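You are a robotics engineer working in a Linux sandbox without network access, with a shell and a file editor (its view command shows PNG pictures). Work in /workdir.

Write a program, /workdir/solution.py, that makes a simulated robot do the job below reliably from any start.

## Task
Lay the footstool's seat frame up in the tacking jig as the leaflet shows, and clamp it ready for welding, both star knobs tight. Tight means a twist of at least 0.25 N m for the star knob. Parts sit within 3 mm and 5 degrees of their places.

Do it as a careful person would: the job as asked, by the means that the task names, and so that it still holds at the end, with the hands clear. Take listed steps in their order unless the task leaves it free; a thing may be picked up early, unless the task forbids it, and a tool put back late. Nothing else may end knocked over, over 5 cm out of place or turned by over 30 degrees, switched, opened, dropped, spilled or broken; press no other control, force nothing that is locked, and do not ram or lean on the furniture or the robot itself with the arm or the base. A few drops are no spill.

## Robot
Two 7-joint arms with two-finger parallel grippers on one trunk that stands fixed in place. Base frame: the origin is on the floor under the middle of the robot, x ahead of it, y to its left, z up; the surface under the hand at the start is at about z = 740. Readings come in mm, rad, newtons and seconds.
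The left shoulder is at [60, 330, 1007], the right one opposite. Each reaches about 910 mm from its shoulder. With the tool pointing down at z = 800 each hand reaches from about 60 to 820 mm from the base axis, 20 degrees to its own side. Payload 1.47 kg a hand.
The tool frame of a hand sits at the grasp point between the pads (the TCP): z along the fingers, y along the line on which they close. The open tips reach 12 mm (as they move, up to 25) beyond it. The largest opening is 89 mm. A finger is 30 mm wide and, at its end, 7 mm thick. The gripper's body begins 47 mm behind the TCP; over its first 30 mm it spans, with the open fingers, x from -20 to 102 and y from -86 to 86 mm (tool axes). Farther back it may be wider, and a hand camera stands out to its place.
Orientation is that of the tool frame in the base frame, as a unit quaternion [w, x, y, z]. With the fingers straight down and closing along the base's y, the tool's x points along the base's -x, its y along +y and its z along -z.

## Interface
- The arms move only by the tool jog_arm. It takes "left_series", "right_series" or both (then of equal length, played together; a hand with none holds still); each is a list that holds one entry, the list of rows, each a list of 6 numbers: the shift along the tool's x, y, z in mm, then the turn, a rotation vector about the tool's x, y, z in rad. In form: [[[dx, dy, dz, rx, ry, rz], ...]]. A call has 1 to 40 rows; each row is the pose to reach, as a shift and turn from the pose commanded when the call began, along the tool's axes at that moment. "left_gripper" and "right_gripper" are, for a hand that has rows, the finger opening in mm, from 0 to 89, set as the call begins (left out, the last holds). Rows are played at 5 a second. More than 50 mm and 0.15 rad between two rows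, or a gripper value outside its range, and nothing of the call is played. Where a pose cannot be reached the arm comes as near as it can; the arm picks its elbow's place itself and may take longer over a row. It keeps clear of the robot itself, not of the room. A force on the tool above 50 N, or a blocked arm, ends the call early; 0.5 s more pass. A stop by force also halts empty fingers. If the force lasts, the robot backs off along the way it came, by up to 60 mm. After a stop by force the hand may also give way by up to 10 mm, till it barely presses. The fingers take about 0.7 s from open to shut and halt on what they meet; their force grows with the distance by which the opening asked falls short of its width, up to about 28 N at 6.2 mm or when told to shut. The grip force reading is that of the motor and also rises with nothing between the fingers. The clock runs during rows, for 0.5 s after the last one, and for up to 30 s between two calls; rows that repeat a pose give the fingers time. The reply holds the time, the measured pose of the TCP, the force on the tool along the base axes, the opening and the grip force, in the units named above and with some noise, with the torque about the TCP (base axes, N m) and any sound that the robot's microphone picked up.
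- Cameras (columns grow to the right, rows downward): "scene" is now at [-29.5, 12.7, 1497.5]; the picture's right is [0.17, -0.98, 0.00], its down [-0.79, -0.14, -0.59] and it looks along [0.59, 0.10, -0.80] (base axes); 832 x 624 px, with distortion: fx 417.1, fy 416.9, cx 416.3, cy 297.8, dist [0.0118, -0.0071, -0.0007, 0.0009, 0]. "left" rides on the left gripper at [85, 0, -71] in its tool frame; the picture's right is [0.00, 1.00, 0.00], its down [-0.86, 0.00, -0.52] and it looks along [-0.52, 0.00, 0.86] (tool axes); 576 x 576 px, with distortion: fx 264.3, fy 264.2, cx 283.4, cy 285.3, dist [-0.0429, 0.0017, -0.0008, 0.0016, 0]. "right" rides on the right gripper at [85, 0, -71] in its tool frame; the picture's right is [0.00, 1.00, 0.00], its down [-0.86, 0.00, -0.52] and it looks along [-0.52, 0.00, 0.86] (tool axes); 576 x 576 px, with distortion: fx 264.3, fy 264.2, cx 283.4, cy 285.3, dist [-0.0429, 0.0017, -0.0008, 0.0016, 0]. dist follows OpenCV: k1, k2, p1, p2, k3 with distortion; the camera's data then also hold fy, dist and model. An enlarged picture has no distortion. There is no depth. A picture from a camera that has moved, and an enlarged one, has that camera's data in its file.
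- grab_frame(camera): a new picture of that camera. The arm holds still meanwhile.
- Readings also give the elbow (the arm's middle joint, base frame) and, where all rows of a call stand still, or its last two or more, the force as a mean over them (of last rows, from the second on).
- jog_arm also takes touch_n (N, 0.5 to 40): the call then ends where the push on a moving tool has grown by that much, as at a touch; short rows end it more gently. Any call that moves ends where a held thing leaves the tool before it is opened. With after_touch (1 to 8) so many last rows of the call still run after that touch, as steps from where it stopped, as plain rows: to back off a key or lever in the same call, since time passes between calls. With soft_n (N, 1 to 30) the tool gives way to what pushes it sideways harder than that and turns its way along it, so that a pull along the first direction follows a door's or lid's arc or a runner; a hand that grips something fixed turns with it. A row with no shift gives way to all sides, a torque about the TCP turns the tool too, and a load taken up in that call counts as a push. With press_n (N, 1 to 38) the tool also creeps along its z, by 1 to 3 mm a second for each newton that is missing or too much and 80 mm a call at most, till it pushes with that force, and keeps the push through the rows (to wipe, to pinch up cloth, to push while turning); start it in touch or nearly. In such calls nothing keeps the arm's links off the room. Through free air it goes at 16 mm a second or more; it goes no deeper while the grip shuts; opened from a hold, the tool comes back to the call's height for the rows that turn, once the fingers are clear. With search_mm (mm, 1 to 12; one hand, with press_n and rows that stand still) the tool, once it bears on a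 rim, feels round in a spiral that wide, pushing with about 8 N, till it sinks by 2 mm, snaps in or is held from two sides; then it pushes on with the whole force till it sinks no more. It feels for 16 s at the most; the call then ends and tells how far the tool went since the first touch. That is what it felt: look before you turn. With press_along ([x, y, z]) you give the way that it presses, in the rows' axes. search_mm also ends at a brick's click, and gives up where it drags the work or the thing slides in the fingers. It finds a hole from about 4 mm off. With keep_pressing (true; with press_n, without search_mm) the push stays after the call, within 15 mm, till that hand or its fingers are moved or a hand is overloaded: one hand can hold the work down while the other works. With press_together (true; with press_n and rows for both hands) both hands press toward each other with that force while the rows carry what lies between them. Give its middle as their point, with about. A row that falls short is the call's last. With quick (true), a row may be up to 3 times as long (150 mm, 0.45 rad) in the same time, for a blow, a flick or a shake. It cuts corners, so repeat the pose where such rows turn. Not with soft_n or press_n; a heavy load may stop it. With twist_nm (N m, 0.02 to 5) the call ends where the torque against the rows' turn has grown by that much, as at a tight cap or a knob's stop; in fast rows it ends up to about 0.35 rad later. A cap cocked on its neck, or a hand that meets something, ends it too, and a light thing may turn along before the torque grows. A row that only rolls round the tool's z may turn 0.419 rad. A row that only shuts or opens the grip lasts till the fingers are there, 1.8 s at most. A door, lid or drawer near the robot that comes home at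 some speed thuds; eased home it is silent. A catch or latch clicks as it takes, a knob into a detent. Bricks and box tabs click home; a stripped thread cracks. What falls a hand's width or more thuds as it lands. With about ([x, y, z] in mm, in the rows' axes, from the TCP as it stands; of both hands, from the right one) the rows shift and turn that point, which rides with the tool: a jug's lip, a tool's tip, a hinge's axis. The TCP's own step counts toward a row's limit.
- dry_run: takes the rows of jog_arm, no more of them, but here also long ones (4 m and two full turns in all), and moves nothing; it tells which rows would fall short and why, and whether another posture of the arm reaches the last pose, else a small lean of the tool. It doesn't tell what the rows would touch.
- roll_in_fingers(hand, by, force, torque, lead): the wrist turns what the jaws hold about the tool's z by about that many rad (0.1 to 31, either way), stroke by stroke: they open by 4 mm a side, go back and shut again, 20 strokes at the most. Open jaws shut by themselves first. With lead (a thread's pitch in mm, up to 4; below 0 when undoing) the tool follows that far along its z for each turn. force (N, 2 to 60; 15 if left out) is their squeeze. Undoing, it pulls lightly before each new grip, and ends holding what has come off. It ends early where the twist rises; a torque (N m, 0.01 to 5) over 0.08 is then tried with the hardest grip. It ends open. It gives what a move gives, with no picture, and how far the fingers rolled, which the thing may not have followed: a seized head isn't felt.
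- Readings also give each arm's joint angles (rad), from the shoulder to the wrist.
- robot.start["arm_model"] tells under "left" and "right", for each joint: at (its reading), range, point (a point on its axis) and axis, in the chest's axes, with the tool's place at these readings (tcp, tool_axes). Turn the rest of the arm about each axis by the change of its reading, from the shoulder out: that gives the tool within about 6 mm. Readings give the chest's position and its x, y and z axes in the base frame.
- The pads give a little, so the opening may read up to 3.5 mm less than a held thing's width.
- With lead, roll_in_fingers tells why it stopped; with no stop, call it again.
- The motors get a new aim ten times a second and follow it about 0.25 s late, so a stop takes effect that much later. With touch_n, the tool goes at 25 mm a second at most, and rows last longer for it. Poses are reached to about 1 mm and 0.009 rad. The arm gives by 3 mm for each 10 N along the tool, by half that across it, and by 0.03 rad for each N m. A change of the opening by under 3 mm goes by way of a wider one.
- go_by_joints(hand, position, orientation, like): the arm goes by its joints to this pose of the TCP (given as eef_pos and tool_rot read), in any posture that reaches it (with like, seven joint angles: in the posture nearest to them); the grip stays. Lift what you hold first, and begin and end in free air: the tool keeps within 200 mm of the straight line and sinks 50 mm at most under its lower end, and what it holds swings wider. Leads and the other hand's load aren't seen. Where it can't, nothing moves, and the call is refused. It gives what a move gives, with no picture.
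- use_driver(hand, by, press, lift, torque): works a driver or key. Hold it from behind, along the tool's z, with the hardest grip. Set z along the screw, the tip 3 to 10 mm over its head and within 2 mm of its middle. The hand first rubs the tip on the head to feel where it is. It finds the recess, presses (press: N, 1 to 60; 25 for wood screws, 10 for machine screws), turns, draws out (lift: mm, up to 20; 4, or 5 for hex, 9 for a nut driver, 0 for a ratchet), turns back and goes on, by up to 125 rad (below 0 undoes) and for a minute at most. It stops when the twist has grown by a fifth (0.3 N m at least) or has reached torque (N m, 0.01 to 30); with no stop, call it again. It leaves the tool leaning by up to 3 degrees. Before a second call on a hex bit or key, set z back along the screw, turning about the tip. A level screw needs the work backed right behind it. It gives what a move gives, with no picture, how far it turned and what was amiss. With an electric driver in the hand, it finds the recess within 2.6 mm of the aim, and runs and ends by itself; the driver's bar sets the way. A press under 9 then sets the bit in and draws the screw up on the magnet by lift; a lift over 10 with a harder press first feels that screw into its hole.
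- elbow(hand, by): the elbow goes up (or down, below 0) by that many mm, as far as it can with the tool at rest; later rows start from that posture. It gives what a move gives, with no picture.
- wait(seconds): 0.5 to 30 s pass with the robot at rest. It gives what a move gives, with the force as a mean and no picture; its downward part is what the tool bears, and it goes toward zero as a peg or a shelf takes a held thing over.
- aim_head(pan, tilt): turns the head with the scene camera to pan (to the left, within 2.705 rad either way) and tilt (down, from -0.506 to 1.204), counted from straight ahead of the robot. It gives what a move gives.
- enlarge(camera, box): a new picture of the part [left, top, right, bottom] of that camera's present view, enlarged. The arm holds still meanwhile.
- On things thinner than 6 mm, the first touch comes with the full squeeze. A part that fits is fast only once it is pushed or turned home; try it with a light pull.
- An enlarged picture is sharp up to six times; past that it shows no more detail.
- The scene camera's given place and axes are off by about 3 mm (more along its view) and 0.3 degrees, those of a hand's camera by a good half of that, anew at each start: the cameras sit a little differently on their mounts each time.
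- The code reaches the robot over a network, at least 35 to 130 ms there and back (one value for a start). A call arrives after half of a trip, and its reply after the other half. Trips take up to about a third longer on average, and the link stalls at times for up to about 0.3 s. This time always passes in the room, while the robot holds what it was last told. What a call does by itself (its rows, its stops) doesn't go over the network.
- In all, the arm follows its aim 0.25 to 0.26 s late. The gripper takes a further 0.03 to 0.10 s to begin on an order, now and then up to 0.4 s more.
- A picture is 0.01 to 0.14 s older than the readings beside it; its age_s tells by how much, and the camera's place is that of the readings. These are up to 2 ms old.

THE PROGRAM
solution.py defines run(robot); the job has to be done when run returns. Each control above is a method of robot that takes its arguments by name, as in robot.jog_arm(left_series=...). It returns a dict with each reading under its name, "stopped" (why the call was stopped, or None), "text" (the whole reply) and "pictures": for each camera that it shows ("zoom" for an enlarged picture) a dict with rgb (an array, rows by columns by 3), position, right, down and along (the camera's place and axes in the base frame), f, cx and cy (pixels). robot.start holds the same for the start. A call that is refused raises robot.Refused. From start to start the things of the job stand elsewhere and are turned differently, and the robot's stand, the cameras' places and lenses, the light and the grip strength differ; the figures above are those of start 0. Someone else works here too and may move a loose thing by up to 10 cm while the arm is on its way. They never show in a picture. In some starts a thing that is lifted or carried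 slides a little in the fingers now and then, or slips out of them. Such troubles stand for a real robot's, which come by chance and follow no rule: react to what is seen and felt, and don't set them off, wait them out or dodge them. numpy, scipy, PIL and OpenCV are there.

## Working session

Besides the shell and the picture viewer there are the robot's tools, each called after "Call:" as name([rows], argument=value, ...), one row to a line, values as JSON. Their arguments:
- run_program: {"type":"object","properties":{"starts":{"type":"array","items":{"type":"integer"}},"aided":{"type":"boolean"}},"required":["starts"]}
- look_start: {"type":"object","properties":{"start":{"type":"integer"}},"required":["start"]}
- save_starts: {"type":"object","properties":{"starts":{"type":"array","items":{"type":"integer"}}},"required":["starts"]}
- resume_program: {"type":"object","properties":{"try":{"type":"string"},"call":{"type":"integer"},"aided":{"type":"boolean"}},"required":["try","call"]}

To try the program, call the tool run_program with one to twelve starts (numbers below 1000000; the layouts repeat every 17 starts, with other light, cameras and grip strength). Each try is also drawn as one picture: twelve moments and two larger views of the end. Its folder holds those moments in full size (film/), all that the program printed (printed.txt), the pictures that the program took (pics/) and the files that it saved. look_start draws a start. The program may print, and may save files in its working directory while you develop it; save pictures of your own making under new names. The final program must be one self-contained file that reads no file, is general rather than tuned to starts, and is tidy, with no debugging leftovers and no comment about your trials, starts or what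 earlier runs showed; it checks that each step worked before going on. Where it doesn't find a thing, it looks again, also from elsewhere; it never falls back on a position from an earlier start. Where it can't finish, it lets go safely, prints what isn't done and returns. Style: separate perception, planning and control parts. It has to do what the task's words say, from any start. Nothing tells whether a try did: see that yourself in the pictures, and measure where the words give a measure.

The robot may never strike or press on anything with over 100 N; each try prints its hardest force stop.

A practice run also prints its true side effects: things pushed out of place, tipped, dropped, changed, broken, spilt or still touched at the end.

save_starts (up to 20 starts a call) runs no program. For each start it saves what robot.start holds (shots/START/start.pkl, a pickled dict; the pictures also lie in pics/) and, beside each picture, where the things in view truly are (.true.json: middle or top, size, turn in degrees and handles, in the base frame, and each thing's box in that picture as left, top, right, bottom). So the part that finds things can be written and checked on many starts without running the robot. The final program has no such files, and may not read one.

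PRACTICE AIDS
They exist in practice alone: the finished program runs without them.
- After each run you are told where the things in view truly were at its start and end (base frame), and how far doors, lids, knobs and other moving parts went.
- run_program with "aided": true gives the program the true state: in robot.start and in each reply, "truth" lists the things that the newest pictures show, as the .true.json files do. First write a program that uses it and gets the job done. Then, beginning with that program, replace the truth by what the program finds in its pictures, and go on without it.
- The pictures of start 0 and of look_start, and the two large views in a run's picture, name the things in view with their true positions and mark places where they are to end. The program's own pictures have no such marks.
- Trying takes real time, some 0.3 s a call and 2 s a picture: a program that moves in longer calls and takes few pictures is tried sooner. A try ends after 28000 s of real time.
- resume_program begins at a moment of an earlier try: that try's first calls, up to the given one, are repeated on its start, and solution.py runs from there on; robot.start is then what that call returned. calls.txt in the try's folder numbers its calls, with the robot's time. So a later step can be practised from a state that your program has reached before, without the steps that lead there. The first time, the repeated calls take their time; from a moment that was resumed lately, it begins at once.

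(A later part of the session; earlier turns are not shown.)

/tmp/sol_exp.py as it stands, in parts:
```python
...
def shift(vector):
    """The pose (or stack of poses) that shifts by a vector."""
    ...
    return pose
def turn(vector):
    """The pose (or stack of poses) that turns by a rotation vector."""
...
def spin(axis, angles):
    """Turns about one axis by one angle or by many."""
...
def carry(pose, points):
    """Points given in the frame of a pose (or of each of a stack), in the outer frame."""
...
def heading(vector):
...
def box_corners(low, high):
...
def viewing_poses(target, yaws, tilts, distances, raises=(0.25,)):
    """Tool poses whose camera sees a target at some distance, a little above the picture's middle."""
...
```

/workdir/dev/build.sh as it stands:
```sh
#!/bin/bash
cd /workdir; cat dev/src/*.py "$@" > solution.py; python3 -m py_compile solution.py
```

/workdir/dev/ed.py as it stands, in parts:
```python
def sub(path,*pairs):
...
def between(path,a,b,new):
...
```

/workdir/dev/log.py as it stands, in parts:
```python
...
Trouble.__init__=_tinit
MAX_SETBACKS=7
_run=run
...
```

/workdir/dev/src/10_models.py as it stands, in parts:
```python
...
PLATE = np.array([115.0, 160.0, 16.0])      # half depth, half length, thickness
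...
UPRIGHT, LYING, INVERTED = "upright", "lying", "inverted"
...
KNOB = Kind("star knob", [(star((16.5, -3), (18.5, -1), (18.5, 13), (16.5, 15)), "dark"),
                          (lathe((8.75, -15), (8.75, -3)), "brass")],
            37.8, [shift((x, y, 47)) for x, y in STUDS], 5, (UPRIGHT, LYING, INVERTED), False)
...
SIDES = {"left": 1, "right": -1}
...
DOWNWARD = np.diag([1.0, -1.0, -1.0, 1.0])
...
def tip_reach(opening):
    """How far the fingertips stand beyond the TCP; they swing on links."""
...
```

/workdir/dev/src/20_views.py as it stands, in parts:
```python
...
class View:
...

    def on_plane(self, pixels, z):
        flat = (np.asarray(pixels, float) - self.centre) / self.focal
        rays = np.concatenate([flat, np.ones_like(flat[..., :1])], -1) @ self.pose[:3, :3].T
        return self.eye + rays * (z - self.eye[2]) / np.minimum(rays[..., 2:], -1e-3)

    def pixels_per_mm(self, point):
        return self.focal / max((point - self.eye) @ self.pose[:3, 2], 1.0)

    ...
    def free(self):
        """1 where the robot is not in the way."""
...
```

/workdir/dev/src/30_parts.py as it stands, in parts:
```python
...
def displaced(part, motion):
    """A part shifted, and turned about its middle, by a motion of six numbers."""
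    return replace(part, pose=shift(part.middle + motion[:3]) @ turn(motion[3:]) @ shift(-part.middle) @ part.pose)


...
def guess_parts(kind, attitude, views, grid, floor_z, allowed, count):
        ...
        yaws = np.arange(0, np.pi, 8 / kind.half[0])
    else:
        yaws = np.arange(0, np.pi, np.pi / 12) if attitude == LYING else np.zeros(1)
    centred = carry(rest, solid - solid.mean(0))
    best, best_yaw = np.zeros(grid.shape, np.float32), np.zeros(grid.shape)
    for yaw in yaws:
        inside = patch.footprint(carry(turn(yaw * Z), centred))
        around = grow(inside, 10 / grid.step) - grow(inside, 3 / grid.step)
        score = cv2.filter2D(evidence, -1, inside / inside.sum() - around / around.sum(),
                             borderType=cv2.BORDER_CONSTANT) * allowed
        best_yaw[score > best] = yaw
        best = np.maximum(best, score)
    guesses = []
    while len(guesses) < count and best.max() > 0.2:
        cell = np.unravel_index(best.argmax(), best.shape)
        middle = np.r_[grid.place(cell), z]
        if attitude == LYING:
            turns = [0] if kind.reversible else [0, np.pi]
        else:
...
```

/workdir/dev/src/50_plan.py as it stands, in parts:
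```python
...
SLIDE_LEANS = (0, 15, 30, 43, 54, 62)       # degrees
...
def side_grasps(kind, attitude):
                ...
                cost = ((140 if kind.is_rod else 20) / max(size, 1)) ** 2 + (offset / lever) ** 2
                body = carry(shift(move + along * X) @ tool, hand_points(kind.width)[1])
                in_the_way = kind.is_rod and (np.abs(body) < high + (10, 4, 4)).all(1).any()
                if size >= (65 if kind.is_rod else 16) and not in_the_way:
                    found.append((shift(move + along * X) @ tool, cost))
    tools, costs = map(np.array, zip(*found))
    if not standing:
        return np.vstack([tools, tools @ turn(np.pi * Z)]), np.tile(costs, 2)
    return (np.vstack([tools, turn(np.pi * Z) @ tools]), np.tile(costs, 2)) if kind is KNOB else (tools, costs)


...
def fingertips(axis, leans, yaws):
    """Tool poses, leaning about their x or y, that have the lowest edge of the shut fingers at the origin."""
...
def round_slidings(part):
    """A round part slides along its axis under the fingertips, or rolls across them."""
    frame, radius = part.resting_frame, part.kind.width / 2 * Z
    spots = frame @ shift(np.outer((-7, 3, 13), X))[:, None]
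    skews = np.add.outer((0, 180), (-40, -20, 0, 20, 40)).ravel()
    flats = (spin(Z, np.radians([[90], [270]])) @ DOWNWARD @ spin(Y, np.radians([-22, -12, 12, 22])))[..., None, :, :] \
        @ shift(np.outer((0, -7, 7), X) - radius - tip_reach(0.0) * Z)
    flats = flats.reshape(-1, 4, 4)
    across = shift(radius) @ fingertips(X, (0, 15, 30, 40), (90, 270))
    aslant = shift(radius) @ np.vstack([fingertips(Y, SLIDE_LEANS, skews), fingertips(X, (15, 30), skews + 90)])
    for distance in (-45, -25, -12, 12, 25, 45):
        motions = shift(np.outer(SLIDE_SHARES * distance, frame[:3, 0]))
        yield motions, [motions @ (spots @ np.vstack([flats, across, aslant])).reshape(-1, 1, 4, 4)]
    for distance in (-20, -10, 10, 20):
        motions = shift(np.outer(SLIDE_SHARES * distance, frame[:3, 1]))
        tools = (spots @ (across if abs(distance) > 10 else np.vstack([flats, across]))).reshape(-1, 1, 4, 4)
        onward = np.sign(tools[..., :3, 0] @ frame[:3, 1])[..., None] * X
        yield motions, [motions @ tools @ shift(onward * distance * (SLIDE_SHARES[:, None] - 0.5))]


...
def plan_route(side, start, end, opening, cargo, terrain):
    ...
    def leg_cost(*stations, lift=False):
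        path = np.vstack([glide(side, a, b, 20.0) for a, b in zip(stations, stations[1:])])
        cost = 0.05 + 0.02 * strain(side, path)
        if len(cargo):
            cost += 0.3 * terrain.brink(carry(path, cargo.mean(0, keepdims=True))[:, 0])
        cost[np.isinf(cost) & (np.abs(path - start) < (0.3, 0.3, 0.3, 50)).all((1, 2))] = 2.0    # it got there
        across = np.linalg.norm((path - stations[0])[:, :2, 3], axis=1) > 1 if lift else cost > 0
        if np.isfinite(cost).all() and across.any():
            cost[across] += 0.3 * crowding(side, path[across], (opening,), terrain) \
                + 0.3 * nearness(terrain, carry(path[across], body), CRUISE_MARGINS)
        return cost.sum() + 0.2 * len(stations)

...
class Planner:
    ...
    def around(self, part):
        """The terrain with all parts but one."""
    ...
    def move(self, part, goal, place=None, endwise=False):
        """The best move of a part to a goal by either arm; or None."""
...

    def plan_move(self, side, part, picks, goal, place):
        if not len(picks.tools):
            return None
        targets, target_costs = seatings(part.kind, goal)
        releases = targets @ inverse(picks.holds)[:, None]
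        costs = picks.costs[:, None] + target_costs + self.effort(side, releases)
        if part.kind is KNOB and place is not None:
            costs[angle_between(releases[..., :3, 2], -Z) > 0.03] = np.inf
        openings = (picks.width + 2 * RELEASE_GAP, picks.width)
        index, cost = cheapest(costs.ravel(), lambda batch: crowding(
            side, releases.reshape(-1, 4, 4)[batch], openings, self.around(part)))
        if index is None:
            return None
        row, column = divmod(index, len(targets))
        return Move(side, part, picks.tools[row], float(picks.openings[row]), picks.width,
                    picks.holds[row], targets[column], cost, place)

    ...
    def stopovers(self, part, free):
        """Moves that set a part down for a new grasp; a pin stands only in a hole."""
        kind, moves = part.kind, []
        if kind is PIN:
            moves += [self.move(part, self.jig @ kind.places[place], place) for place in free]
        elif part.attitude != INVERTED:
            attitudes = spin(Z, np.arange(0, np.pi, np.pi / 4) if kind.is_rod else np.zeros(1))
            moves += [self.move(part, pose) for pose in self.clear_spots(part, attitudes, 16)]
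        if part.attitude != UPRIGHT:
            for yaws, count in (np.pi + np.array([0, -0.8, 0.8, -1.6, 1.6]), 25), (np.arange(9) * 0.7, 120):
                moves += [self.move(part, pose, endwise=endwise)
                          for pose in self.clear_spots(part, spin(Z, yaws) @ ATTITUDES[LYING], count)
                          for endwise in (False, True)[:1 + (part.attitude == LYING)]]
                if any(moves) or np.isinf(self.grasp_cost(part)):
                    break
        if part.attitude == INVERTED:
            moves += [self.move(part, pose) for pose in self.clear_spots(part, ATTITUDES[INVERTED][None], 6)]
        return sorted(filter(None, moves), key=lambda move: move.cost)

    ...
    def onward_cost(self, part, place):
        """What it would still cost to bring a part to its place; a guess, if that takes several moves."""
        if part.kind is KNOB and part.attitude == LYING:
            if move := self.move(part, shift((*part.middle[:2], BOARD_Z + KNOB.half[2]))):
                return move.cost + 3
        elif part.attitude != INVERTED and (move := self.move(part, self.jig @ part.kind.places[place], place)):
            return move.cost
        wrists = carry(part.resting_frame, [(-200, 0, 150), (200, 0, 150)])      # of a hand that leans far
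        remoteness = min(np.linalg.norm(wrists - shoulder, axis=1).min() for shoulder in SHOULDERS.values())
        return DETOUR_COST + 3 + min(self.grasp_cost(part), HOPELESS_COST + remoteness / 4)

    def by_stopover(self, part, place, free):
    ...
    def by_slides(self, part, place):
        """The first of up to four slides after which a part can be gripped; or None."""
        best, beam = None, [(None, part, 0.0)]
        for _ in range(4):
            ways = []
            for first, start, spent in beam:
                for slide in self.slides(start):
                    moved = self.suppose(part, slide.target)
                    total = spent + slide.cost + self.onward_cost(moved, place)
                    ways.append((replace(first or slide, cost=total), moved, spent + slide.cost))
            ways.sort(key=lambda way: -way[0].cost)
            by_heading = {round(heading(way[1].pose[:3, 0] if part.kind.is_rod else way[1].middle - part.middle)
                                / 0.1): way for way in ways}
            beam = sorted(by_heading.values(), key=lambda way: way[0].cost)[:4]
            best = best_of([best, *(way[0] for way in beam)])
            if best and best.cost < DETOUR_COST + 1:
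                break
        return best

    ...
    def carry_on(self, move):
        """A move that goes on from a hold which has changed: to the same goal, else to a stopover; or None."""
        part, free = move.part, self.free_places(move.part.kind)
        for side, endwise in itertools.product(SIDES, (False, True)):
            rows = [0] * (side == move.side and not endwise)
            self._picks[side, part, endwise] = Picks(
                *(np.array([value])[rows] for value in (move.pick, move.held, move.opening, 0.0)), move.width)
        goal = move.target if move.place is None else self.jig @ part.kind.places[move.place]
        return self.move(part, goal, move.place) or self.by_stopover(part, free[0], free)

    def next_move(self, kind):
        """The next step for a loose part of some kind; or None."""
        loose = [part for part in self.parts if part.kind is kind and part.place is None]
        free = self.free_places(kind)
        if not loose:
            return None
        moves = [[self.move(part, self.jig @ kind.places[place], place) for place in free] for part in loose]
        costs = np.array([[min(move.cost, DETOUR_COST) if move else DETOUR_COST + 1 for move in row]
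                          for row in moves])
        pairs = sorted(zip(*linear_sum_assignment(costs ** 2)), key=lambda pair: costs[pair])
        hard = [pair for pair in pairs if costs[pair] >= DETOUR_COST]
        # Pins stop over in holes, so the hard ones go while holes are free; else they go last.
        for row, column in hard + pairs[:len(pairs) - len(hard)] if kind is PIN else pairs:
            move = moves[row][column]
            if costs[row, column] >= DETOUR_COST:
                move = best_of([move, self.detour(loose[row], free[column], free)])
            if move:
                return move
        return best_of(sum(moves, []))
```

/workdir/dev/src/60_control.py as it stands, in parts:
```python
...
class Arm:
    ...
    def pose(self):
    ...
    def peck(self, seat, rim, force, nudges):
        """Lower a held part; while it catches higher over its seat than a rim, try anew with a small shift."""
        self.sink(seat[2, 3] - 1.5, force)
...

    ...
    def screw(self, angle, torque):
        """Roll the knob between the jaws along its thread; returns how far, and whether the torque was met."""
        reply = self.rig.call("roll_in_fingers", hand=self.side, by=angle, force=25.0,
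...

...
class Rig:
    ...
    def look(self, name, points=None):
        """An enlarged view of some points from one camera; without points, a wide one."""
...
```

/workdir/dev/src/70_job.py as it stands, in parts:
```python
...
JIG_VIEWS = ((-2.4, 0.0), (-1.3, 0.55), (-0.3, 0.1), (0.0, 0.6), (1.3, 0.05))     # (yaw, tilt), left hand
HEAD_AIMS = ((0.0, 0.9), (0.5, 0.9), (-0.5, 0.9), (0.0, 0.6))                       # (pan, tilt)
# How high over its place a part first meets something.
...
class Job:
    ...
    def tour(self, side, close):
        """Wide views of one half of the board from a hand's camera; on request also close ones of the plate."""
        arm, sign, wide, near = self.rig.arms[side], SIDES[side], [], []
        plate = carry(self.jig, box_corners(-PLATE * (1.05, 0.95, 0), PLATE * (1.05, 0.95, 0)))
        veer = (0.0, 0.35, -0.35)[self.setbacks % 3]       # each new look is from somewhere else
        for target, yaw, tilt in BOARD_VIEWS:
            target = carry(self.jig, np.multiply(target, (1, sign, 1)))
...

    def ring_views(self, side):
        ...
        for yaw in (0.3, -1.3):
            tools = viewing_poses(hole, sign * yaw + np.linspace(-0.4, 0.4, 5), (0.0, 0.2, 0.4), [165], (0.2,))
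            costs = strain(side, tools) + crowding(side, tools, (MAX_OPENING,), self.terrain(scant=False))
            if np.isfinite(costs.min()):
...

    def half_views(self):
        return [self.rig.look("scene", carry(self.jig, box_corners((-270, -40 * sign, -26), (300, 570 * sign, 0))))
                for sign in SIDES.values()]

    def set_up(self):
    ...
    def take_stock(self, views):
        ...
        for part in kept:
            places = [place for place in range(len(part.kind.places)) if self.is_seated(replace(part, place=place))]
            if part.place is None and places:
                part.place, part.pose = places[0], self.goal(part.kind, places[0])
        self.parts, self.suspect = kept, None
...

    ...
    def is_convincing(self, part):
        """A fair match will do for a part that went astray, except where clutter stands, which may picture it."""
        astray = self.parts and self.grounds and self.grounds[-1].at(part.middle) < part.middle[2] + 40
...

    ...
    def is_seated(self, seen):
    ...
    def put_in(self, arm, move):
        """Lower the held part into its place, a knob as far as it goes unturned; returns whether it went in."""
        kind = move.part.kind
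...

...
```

```bash
cd /workdir/dev && cp -r src old_src_ctx8 && python3 - <<'E'
from ed import *
between('src/20_views.py','    def on_plane(','    def pixels_per_mm','')
sub('src/30_parts.py',
'''    return replace(part, pose=shift(part.middle + motion[:3]) @ turn(motion[3:]) @ shift(-part.middle) @ part.pose)
''','''    change = shift(part.middle + motion[:3]) @ turn(motion[3:]) @ shift(-part.middle)
    return replace(part, pose=change @ part.pose)
''',
'''        score = cv2.filter2D(evidence, -1, inside / inside.sum() - around / around.sum(),
                             borderType=cv2.BORDER_CONSTANT) * allowed
''','''        score = cv2.filter2D(evidence, -1, inside / inside.sum() - around / around.sum(),
                             borderType=cv2.BORDER_CONSTANT) * allowed
''')
sub('src/50_plan.py',
'''    return (np.vstack([tools, turn(np.pi * Z) @ tools]), np.tile(costs, 2)) if kind is KNOB else (tools, costs)
''','''    if kind is KNOB:
        return np.vstack([tools, turn(np.pi * Z) @ tools]), np.tile(costs, 2)
    return tools, costs
''',
'''    flats = (spin(Z, np.radians([[90], [270]])) @ DOWNWARD @ spin(Y, np.radians([-22, -12, 12, 22])))[..., None, :, :] \\
        @ shift(np.outer((0, -7, 7), X) - radius - tip_reach(0.0) * Z)
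    flats = flats.reshape(-1, 4, 4)
''','''    leaning = spin(Z, np.radians([[90], [270]])) @ DOWNWARD @ spin(Y, np.radians([-22, -12, 12, 22]))
    touches = shift(np.outer((0, -7, 7), X) - radius - tip_reach(0.0) * Z)
    flats = (leaning.reshape(-1, 1, 4, 4) @ touches).reshape(-1, 4, 4)
''',
'''    aslant = shift(radius) @ np.vstack([fingertips(Y, SLIDE_LEANS, skews), fingertips(X, (15, 30), skews + 90)])
''','''    aslant = shift(radius) @ np.vstack([fingertips(Y, SLIDE_LEANS, skews),
                                        fingertips(X, (15, 30), skews + 90)])
''',
'''        cost[np.isinf(cost) & (np.abs(path - start) < (0.3, 0.3, 0.3, 50)).all((1, 2))] = 2.0    # it got there
''','''        near_start = (np.abs(path - start) < (0.3, 0.3, 0.3, 50)).all((1, 2))
        cost[np.isinf(cost) & near_start] = 2.0     # where the hand already is, it can be
''',
'''        elif part.attitude != INVERTED and (move := self.move(part, self.jig @ part.kind.places[place], place)):
''','''        elif part.attitude != INVERTED and (move := self.move_in(part, place)):
''',
'''            by_heading = {round(heading(way[1].pose[:3, 0] if part.kind.is_rod else way[1].middle - part.middle)
                                / 0.1): way for way in ways}
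''','''            directions = [moved.pose[:3, 0] if part.kind.is_rod else moved.middle - part.middle
                          for _, moved, _ in ways]
            by_heading = {round(heading(direction) / 0.1): way for direction, way in zip(directions, ways)}
''',
'''        """A move that goes on from a hold which has changed: to the same goal, else to a stopover; or None."""''',
'''        """A move that goes on from a changed hold: to the same goal, else to a stopover; or None."""''',
'''    def plan_move(self, side, part, picks, goal, place):
''','''    def move_in(self, part, place):
        return self.move(part, self.jig @ part.kind.places[place], place)

    def plan_move(self, side, part, picks, goal, place):
''',
'''[self.move(part, self.jig @ kind.places[place], place) for place in free]
        elif''','''[self.move_in(part, place) for place in free]
        elif''',
'''        moves = [[self.move(part, self.jig @ kind.places[place], place) for place in free] for part in loose]''',
'''        moves = [[self.move_in(part, place) for place in free] for part in loose]''',
'''        goal = move.target if move.place is None else self.jig @ part.kind.places[move.place]
        return self.move(part, goal, move.place) or self.by_stopover(part, free[0], free)
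''','''        onward = self.move(part, move.target) if move.place is None else self.move_in(part, move.place)
        return onward or self.by_stopover(part, free[0], free)
''')
sub('src/60_control.py',
'''        """Lower a held part; while it catches higher over its seat than a rim, try anew with a small shift."""''',
'''        """Lower a held part; while it catches higher over its seat than a rim, shift it and try anew."""''',
'''        """Roll the knob between the jaws along its thread; returns how far, and whether the torque was met."""''',
'''        """Roll the held knob along its thread; returns how far, and whether the torque was met."""''')
sub('src/70_job.py',
'''        """Wide views of one half of the board from a hand's camera; on request also close ones of the plate."""''',
'''        """Wide views of half the board from a hand's camera; on request also close ones of the plate."""''',
'''            tools = viewing_poses(hole, sign * yaw + np.linspace(-0.4, 0.4, 5), (0.0, 0.2, 0.4), [165], (0.2,))
''','''            yaws = sign * yaw + np.linspace(-0.4, 0.4, 5)
            tools = viewing_poses(hole, yaws, (0.0, 0.2, 0.4), [165], (0.2,))
''',
'''        return [self.rig.look("scene", carry(self.jig, box_corners((-270, -40 * sign, -26), (300, 570 * sign, 0))))
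                for sign in SIDES.values()]
''','''        halves = [box_corners((-270, -40 * sign, -26), (300, 570 * sign, 0)) for sign in SIDES.values()]
        return [self.rig.look("scene", carry(self.jig, half)) for half in halves]
''',
'''            places = [place for place in range(len(part.kind.places)) if self.is_seated(replace(part, place=place))]
''','''            places = [place for place in range(len(part.kind.places))
                      if self.is_seated(replace(part, place=place))]
''',
'''        """A fair match will do for a part that went astray, except where clutter stands, which may picture it."""''',
'''        """A fair match will do for a part that went astray, except amid tall clutter, which may mimic it."""''',
'''        """Lower the held part into its place, a knob as far as it goes unturned; returns whether it went in."""''',
'''        """Lower the held part into its place, a knob down to its thread; returns whether it went in."""''',
'''        plate = carry(self.jig, box_corners(-PLATE * (1.05, 0.95, 0), PLATE * (1.05, 0.95, 0)))
        veer''','''        plate = carry(self.jig, RING_FIELD)
        veer''',
'''        plate = carry(self.jig, box_corners(-PLATE * (1.05, 0.95, 0), PLATE * (1.05, 0.95, 0)))
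        close, wide = [rig.look("scene", plate)], self.half_views()
''','''        close, wide = [rig.look("scene", carry(self.jig, RING_FIELD))], self.half_views()
''',
'''HEAD_AIMS =''','''RING_FIELD = box_corners(-PLATE * (1.05, 0.95, 0), PLATE * (1.05, 0.95, 0))
HEAD_AIMS =''')
s=open('src/10_models.py').read(); open('src/10_models.py','w').write(s.rstrip('\n')+'\n')
s=open('src/20_views.py').read(); open('src/20_views.py','w').write('\n\n'+s.lstrip('\n'))
E
cd /workdir && bash dev/build.sh && python3 dev/lint.py; cd dev; cat t18.py mc.sh; time ROUTES=1 bash all10.sh t18.py | cut -c1-200
```

```text
2308 lines; triple blank: 1
from dbg import *
import time,os
ROUTES=os.environ.get('ROUTES')
K={k.name:k for k in S.LEAFLET_ORDER}
def world(s):
    jig,h,bench=pickle.load(open(f'/workdir/data/terr{s}.pkl','rb'))
    parts=[S.Part(K[n],p,m) for n,p,m in pickle.load(open(f'/workdir/data/parts{s}.pkl','rb'))]
    return jig,parts,S.Terrain(S.work_area(jig,1.0),h.astype(np.float32))
lean=lambda t:int(round(np.degrees(S.angle_between(t[:3,2],-S.Z))))
if __name__=='__main__':
  for s in map(int,sys.argv[1:]):
    jig,parts,ground=world(s); t0=time.time(); out=[]
    for kind in S.LEAFLET_ORDER:
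        for it in range(12):
            loose=[p for p in parts if p.kind is kind and p.place is None]
            if not loose: break
            m=S.Planner(jig,ground,parts).next_move(kind)
            if m is None:
                out.append(f'**FAIL {kind.name} {[p.middle.round().tolist() for p in loose]}**')
                free=[i for i in range(len(kind.places)) if i not in [p.place for p in parts if p.kind is kind]]
                for p,i in zip(loose,free): p.pose=jig@kind.places[i]; p.place=i
                break
            nm=kind.name.split()[0 if 'tube' in kind.name else 1]
            if isinstance(m,S.Slide):
                mo=m.target@S.inverse(m.part.pose); out.append(f'{nm} slide {((mo@m.part.pose)[:2,3]-m.part.middle[:2]).round()} {np.degrees(S.rotation_vector(mo)[2]):.0f}deg {m.side[0]} c{m.cost:.1f} {lean(m.path[0])}'); m.part.pose=mo@m.part.pose; continue
            rel=m.target@S.inverse(m.held)
            if m.cost>4 or m.place is None: out.append(f"{nm}{'L' if m.part.attitude!='upright' else ''}>{m.place}{'L' if abs(m.target[2,2])<.5 else ''} {m.side[0]} c{m.cost:.1f} {lean(m.pick)}/{lean(rel)}")
            ter=ground.with_parts([p for p in parts if p is not m.part]); up=S.shift(S.HOVER*S.Z)
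            lf=S.plan_lift(m.side,m.pick,round(m.width),m.cargo,ter); mid=m.part.middle
            if os.environ.get('LIFT') and ter.brink(mid)>.3: out.append(f"{nm} b{ter.brink(mid):.1f}>{ter.brink(mid+(lf[-1]-m.pick)[:3,3]):.1f} h{(lf[0]-m.pick)[2,3]:.0f}")
            if ROUTES:
                r=S.plan_route(m.side,lf[-1],up@rel,round(m.width),m.cargo,ter)
                if r is not None and (b:=max([ter.brink(S.carry(t,m.cargo.mean(0))) for t in r[1:-2]],default=0))>max(.3,ter.brink(mid)+.05): out.append(f'{nm} VIA b{b:.1f}')
            for nm2,a,b,o,c in (('in',S.parking_pose(m.side),up@m.pick,m.opening,np.zeros((0,3))),('carry',lf[-1],up@rel,m.width,S.carry(m.held,S.skin([kind.corners],8.))),('out',up@rel,S.parking_pose(m.side),m.width+5,np.zeros((0,3)))):
                if ROUTES and S.plan_route(m.side,a,b,round(o),c,ter) is None: out.append(f'**NOROUTE {nm} {nm2}**')
            m.part.pose=m.target if m.place is None else jig@kind.places[m.place]; m.part.place=m.place
    print(s,f'{time.time()-t0:.0f}s',' | '.join(out),flush=True)
export OMP_NUM_THREADS=1 OPENBLAS_NUM_THREADS=1; o=$1; shift; (python3 mc.py run 0 2 $@ > a.txt 2>&1 & python3 mc.py run 1 2 $@ > b.txt 2>&1; wait); sort -n a.txt b.txt > $o
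0 34s 
1 45s pinL>NoneL l c4.1 5/5 | bar>1 l c5.0 0/0
2 44s socketL>None r c2.6 37/55
3 57s knobL>NoneL r c5.3 10/10 | knobL>None r c2.2 35/55
4 33s thin slide [ -0. -45.] 0deg r c5.0 30 | bar slide [13. 13.] 0deg l c4.7 15
5 37s 
6 40s pinL>NoneL l c4.0 15/15
7 29s 
8 58s pinL>NoneL l c6.4 15/15 | bar slide [-27.   4.] -17deg r c8.6 30 | bar slide [ 41. -25.] -30deg r c7.3 54 | bar slide [-57. -57.] 0deg r c5.2 43 | knobL>NoneL l c5.4 15/15 | knobL>None l c2.2 45
9 36s thin>None r c3.4 0/0 | knob>None r c1.0 20/20 | knob>None l c1.9 0/0
10 44s long>1 r c5.6 30/31 | knobL>NoneL l c5.1 5/5 | knobL>None r c2.2 45/45 | knob>None r c2.2 30/30
11 47s knobL>NoneL l c5.2 5/5 | knobL>None r c2.1 45/45
12 33s long>1 r c4.6 20/21 | socketL>2 r c4.7 55/35
13 42s long>1 r c4.8 40/40 | thin slide [  0. -11.] 9deg r c4.2 0 | bar slide [-24.  13.] -17deg r c20.5 43 | bar slide [ 19. -19.] -17deg r c18.7 43 | bar>None r c9.5 60/60 | bar VIA b0.8
14 46s pinL>NoneL l c2.8 10/10 | pinL>NoneL l c7.9 25/25
15 33s 
16 41s pinL>NoneL l c4.4 15/15
real	6m16.548s
user	11m29.726s
sys	0m4.628s
```

```bash
cd /workdir && python3 - <<'E'
import glob
for f in sorted(glob.glob('dev/src/*.py')):
    s=open(f).read().strip('\n')+'\n'
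    open(f,'w').write(s if '00_head' in f else '\n\n'+s)
E
bash dev/build.sh && python3 dev/lint.py && sed -i 's/^MAX_SETBACKS=7/MAX_SETBACKS=9/' dev/log.py && bash dev/build.sh dev/log.py && rm -rf runs/01[0-6]_* runs/00* && df -h /workdir | tail -1
```

```text
2308 lines; triple blank: 0
/dev/vda        252G  4.5G   77G   6% /
```

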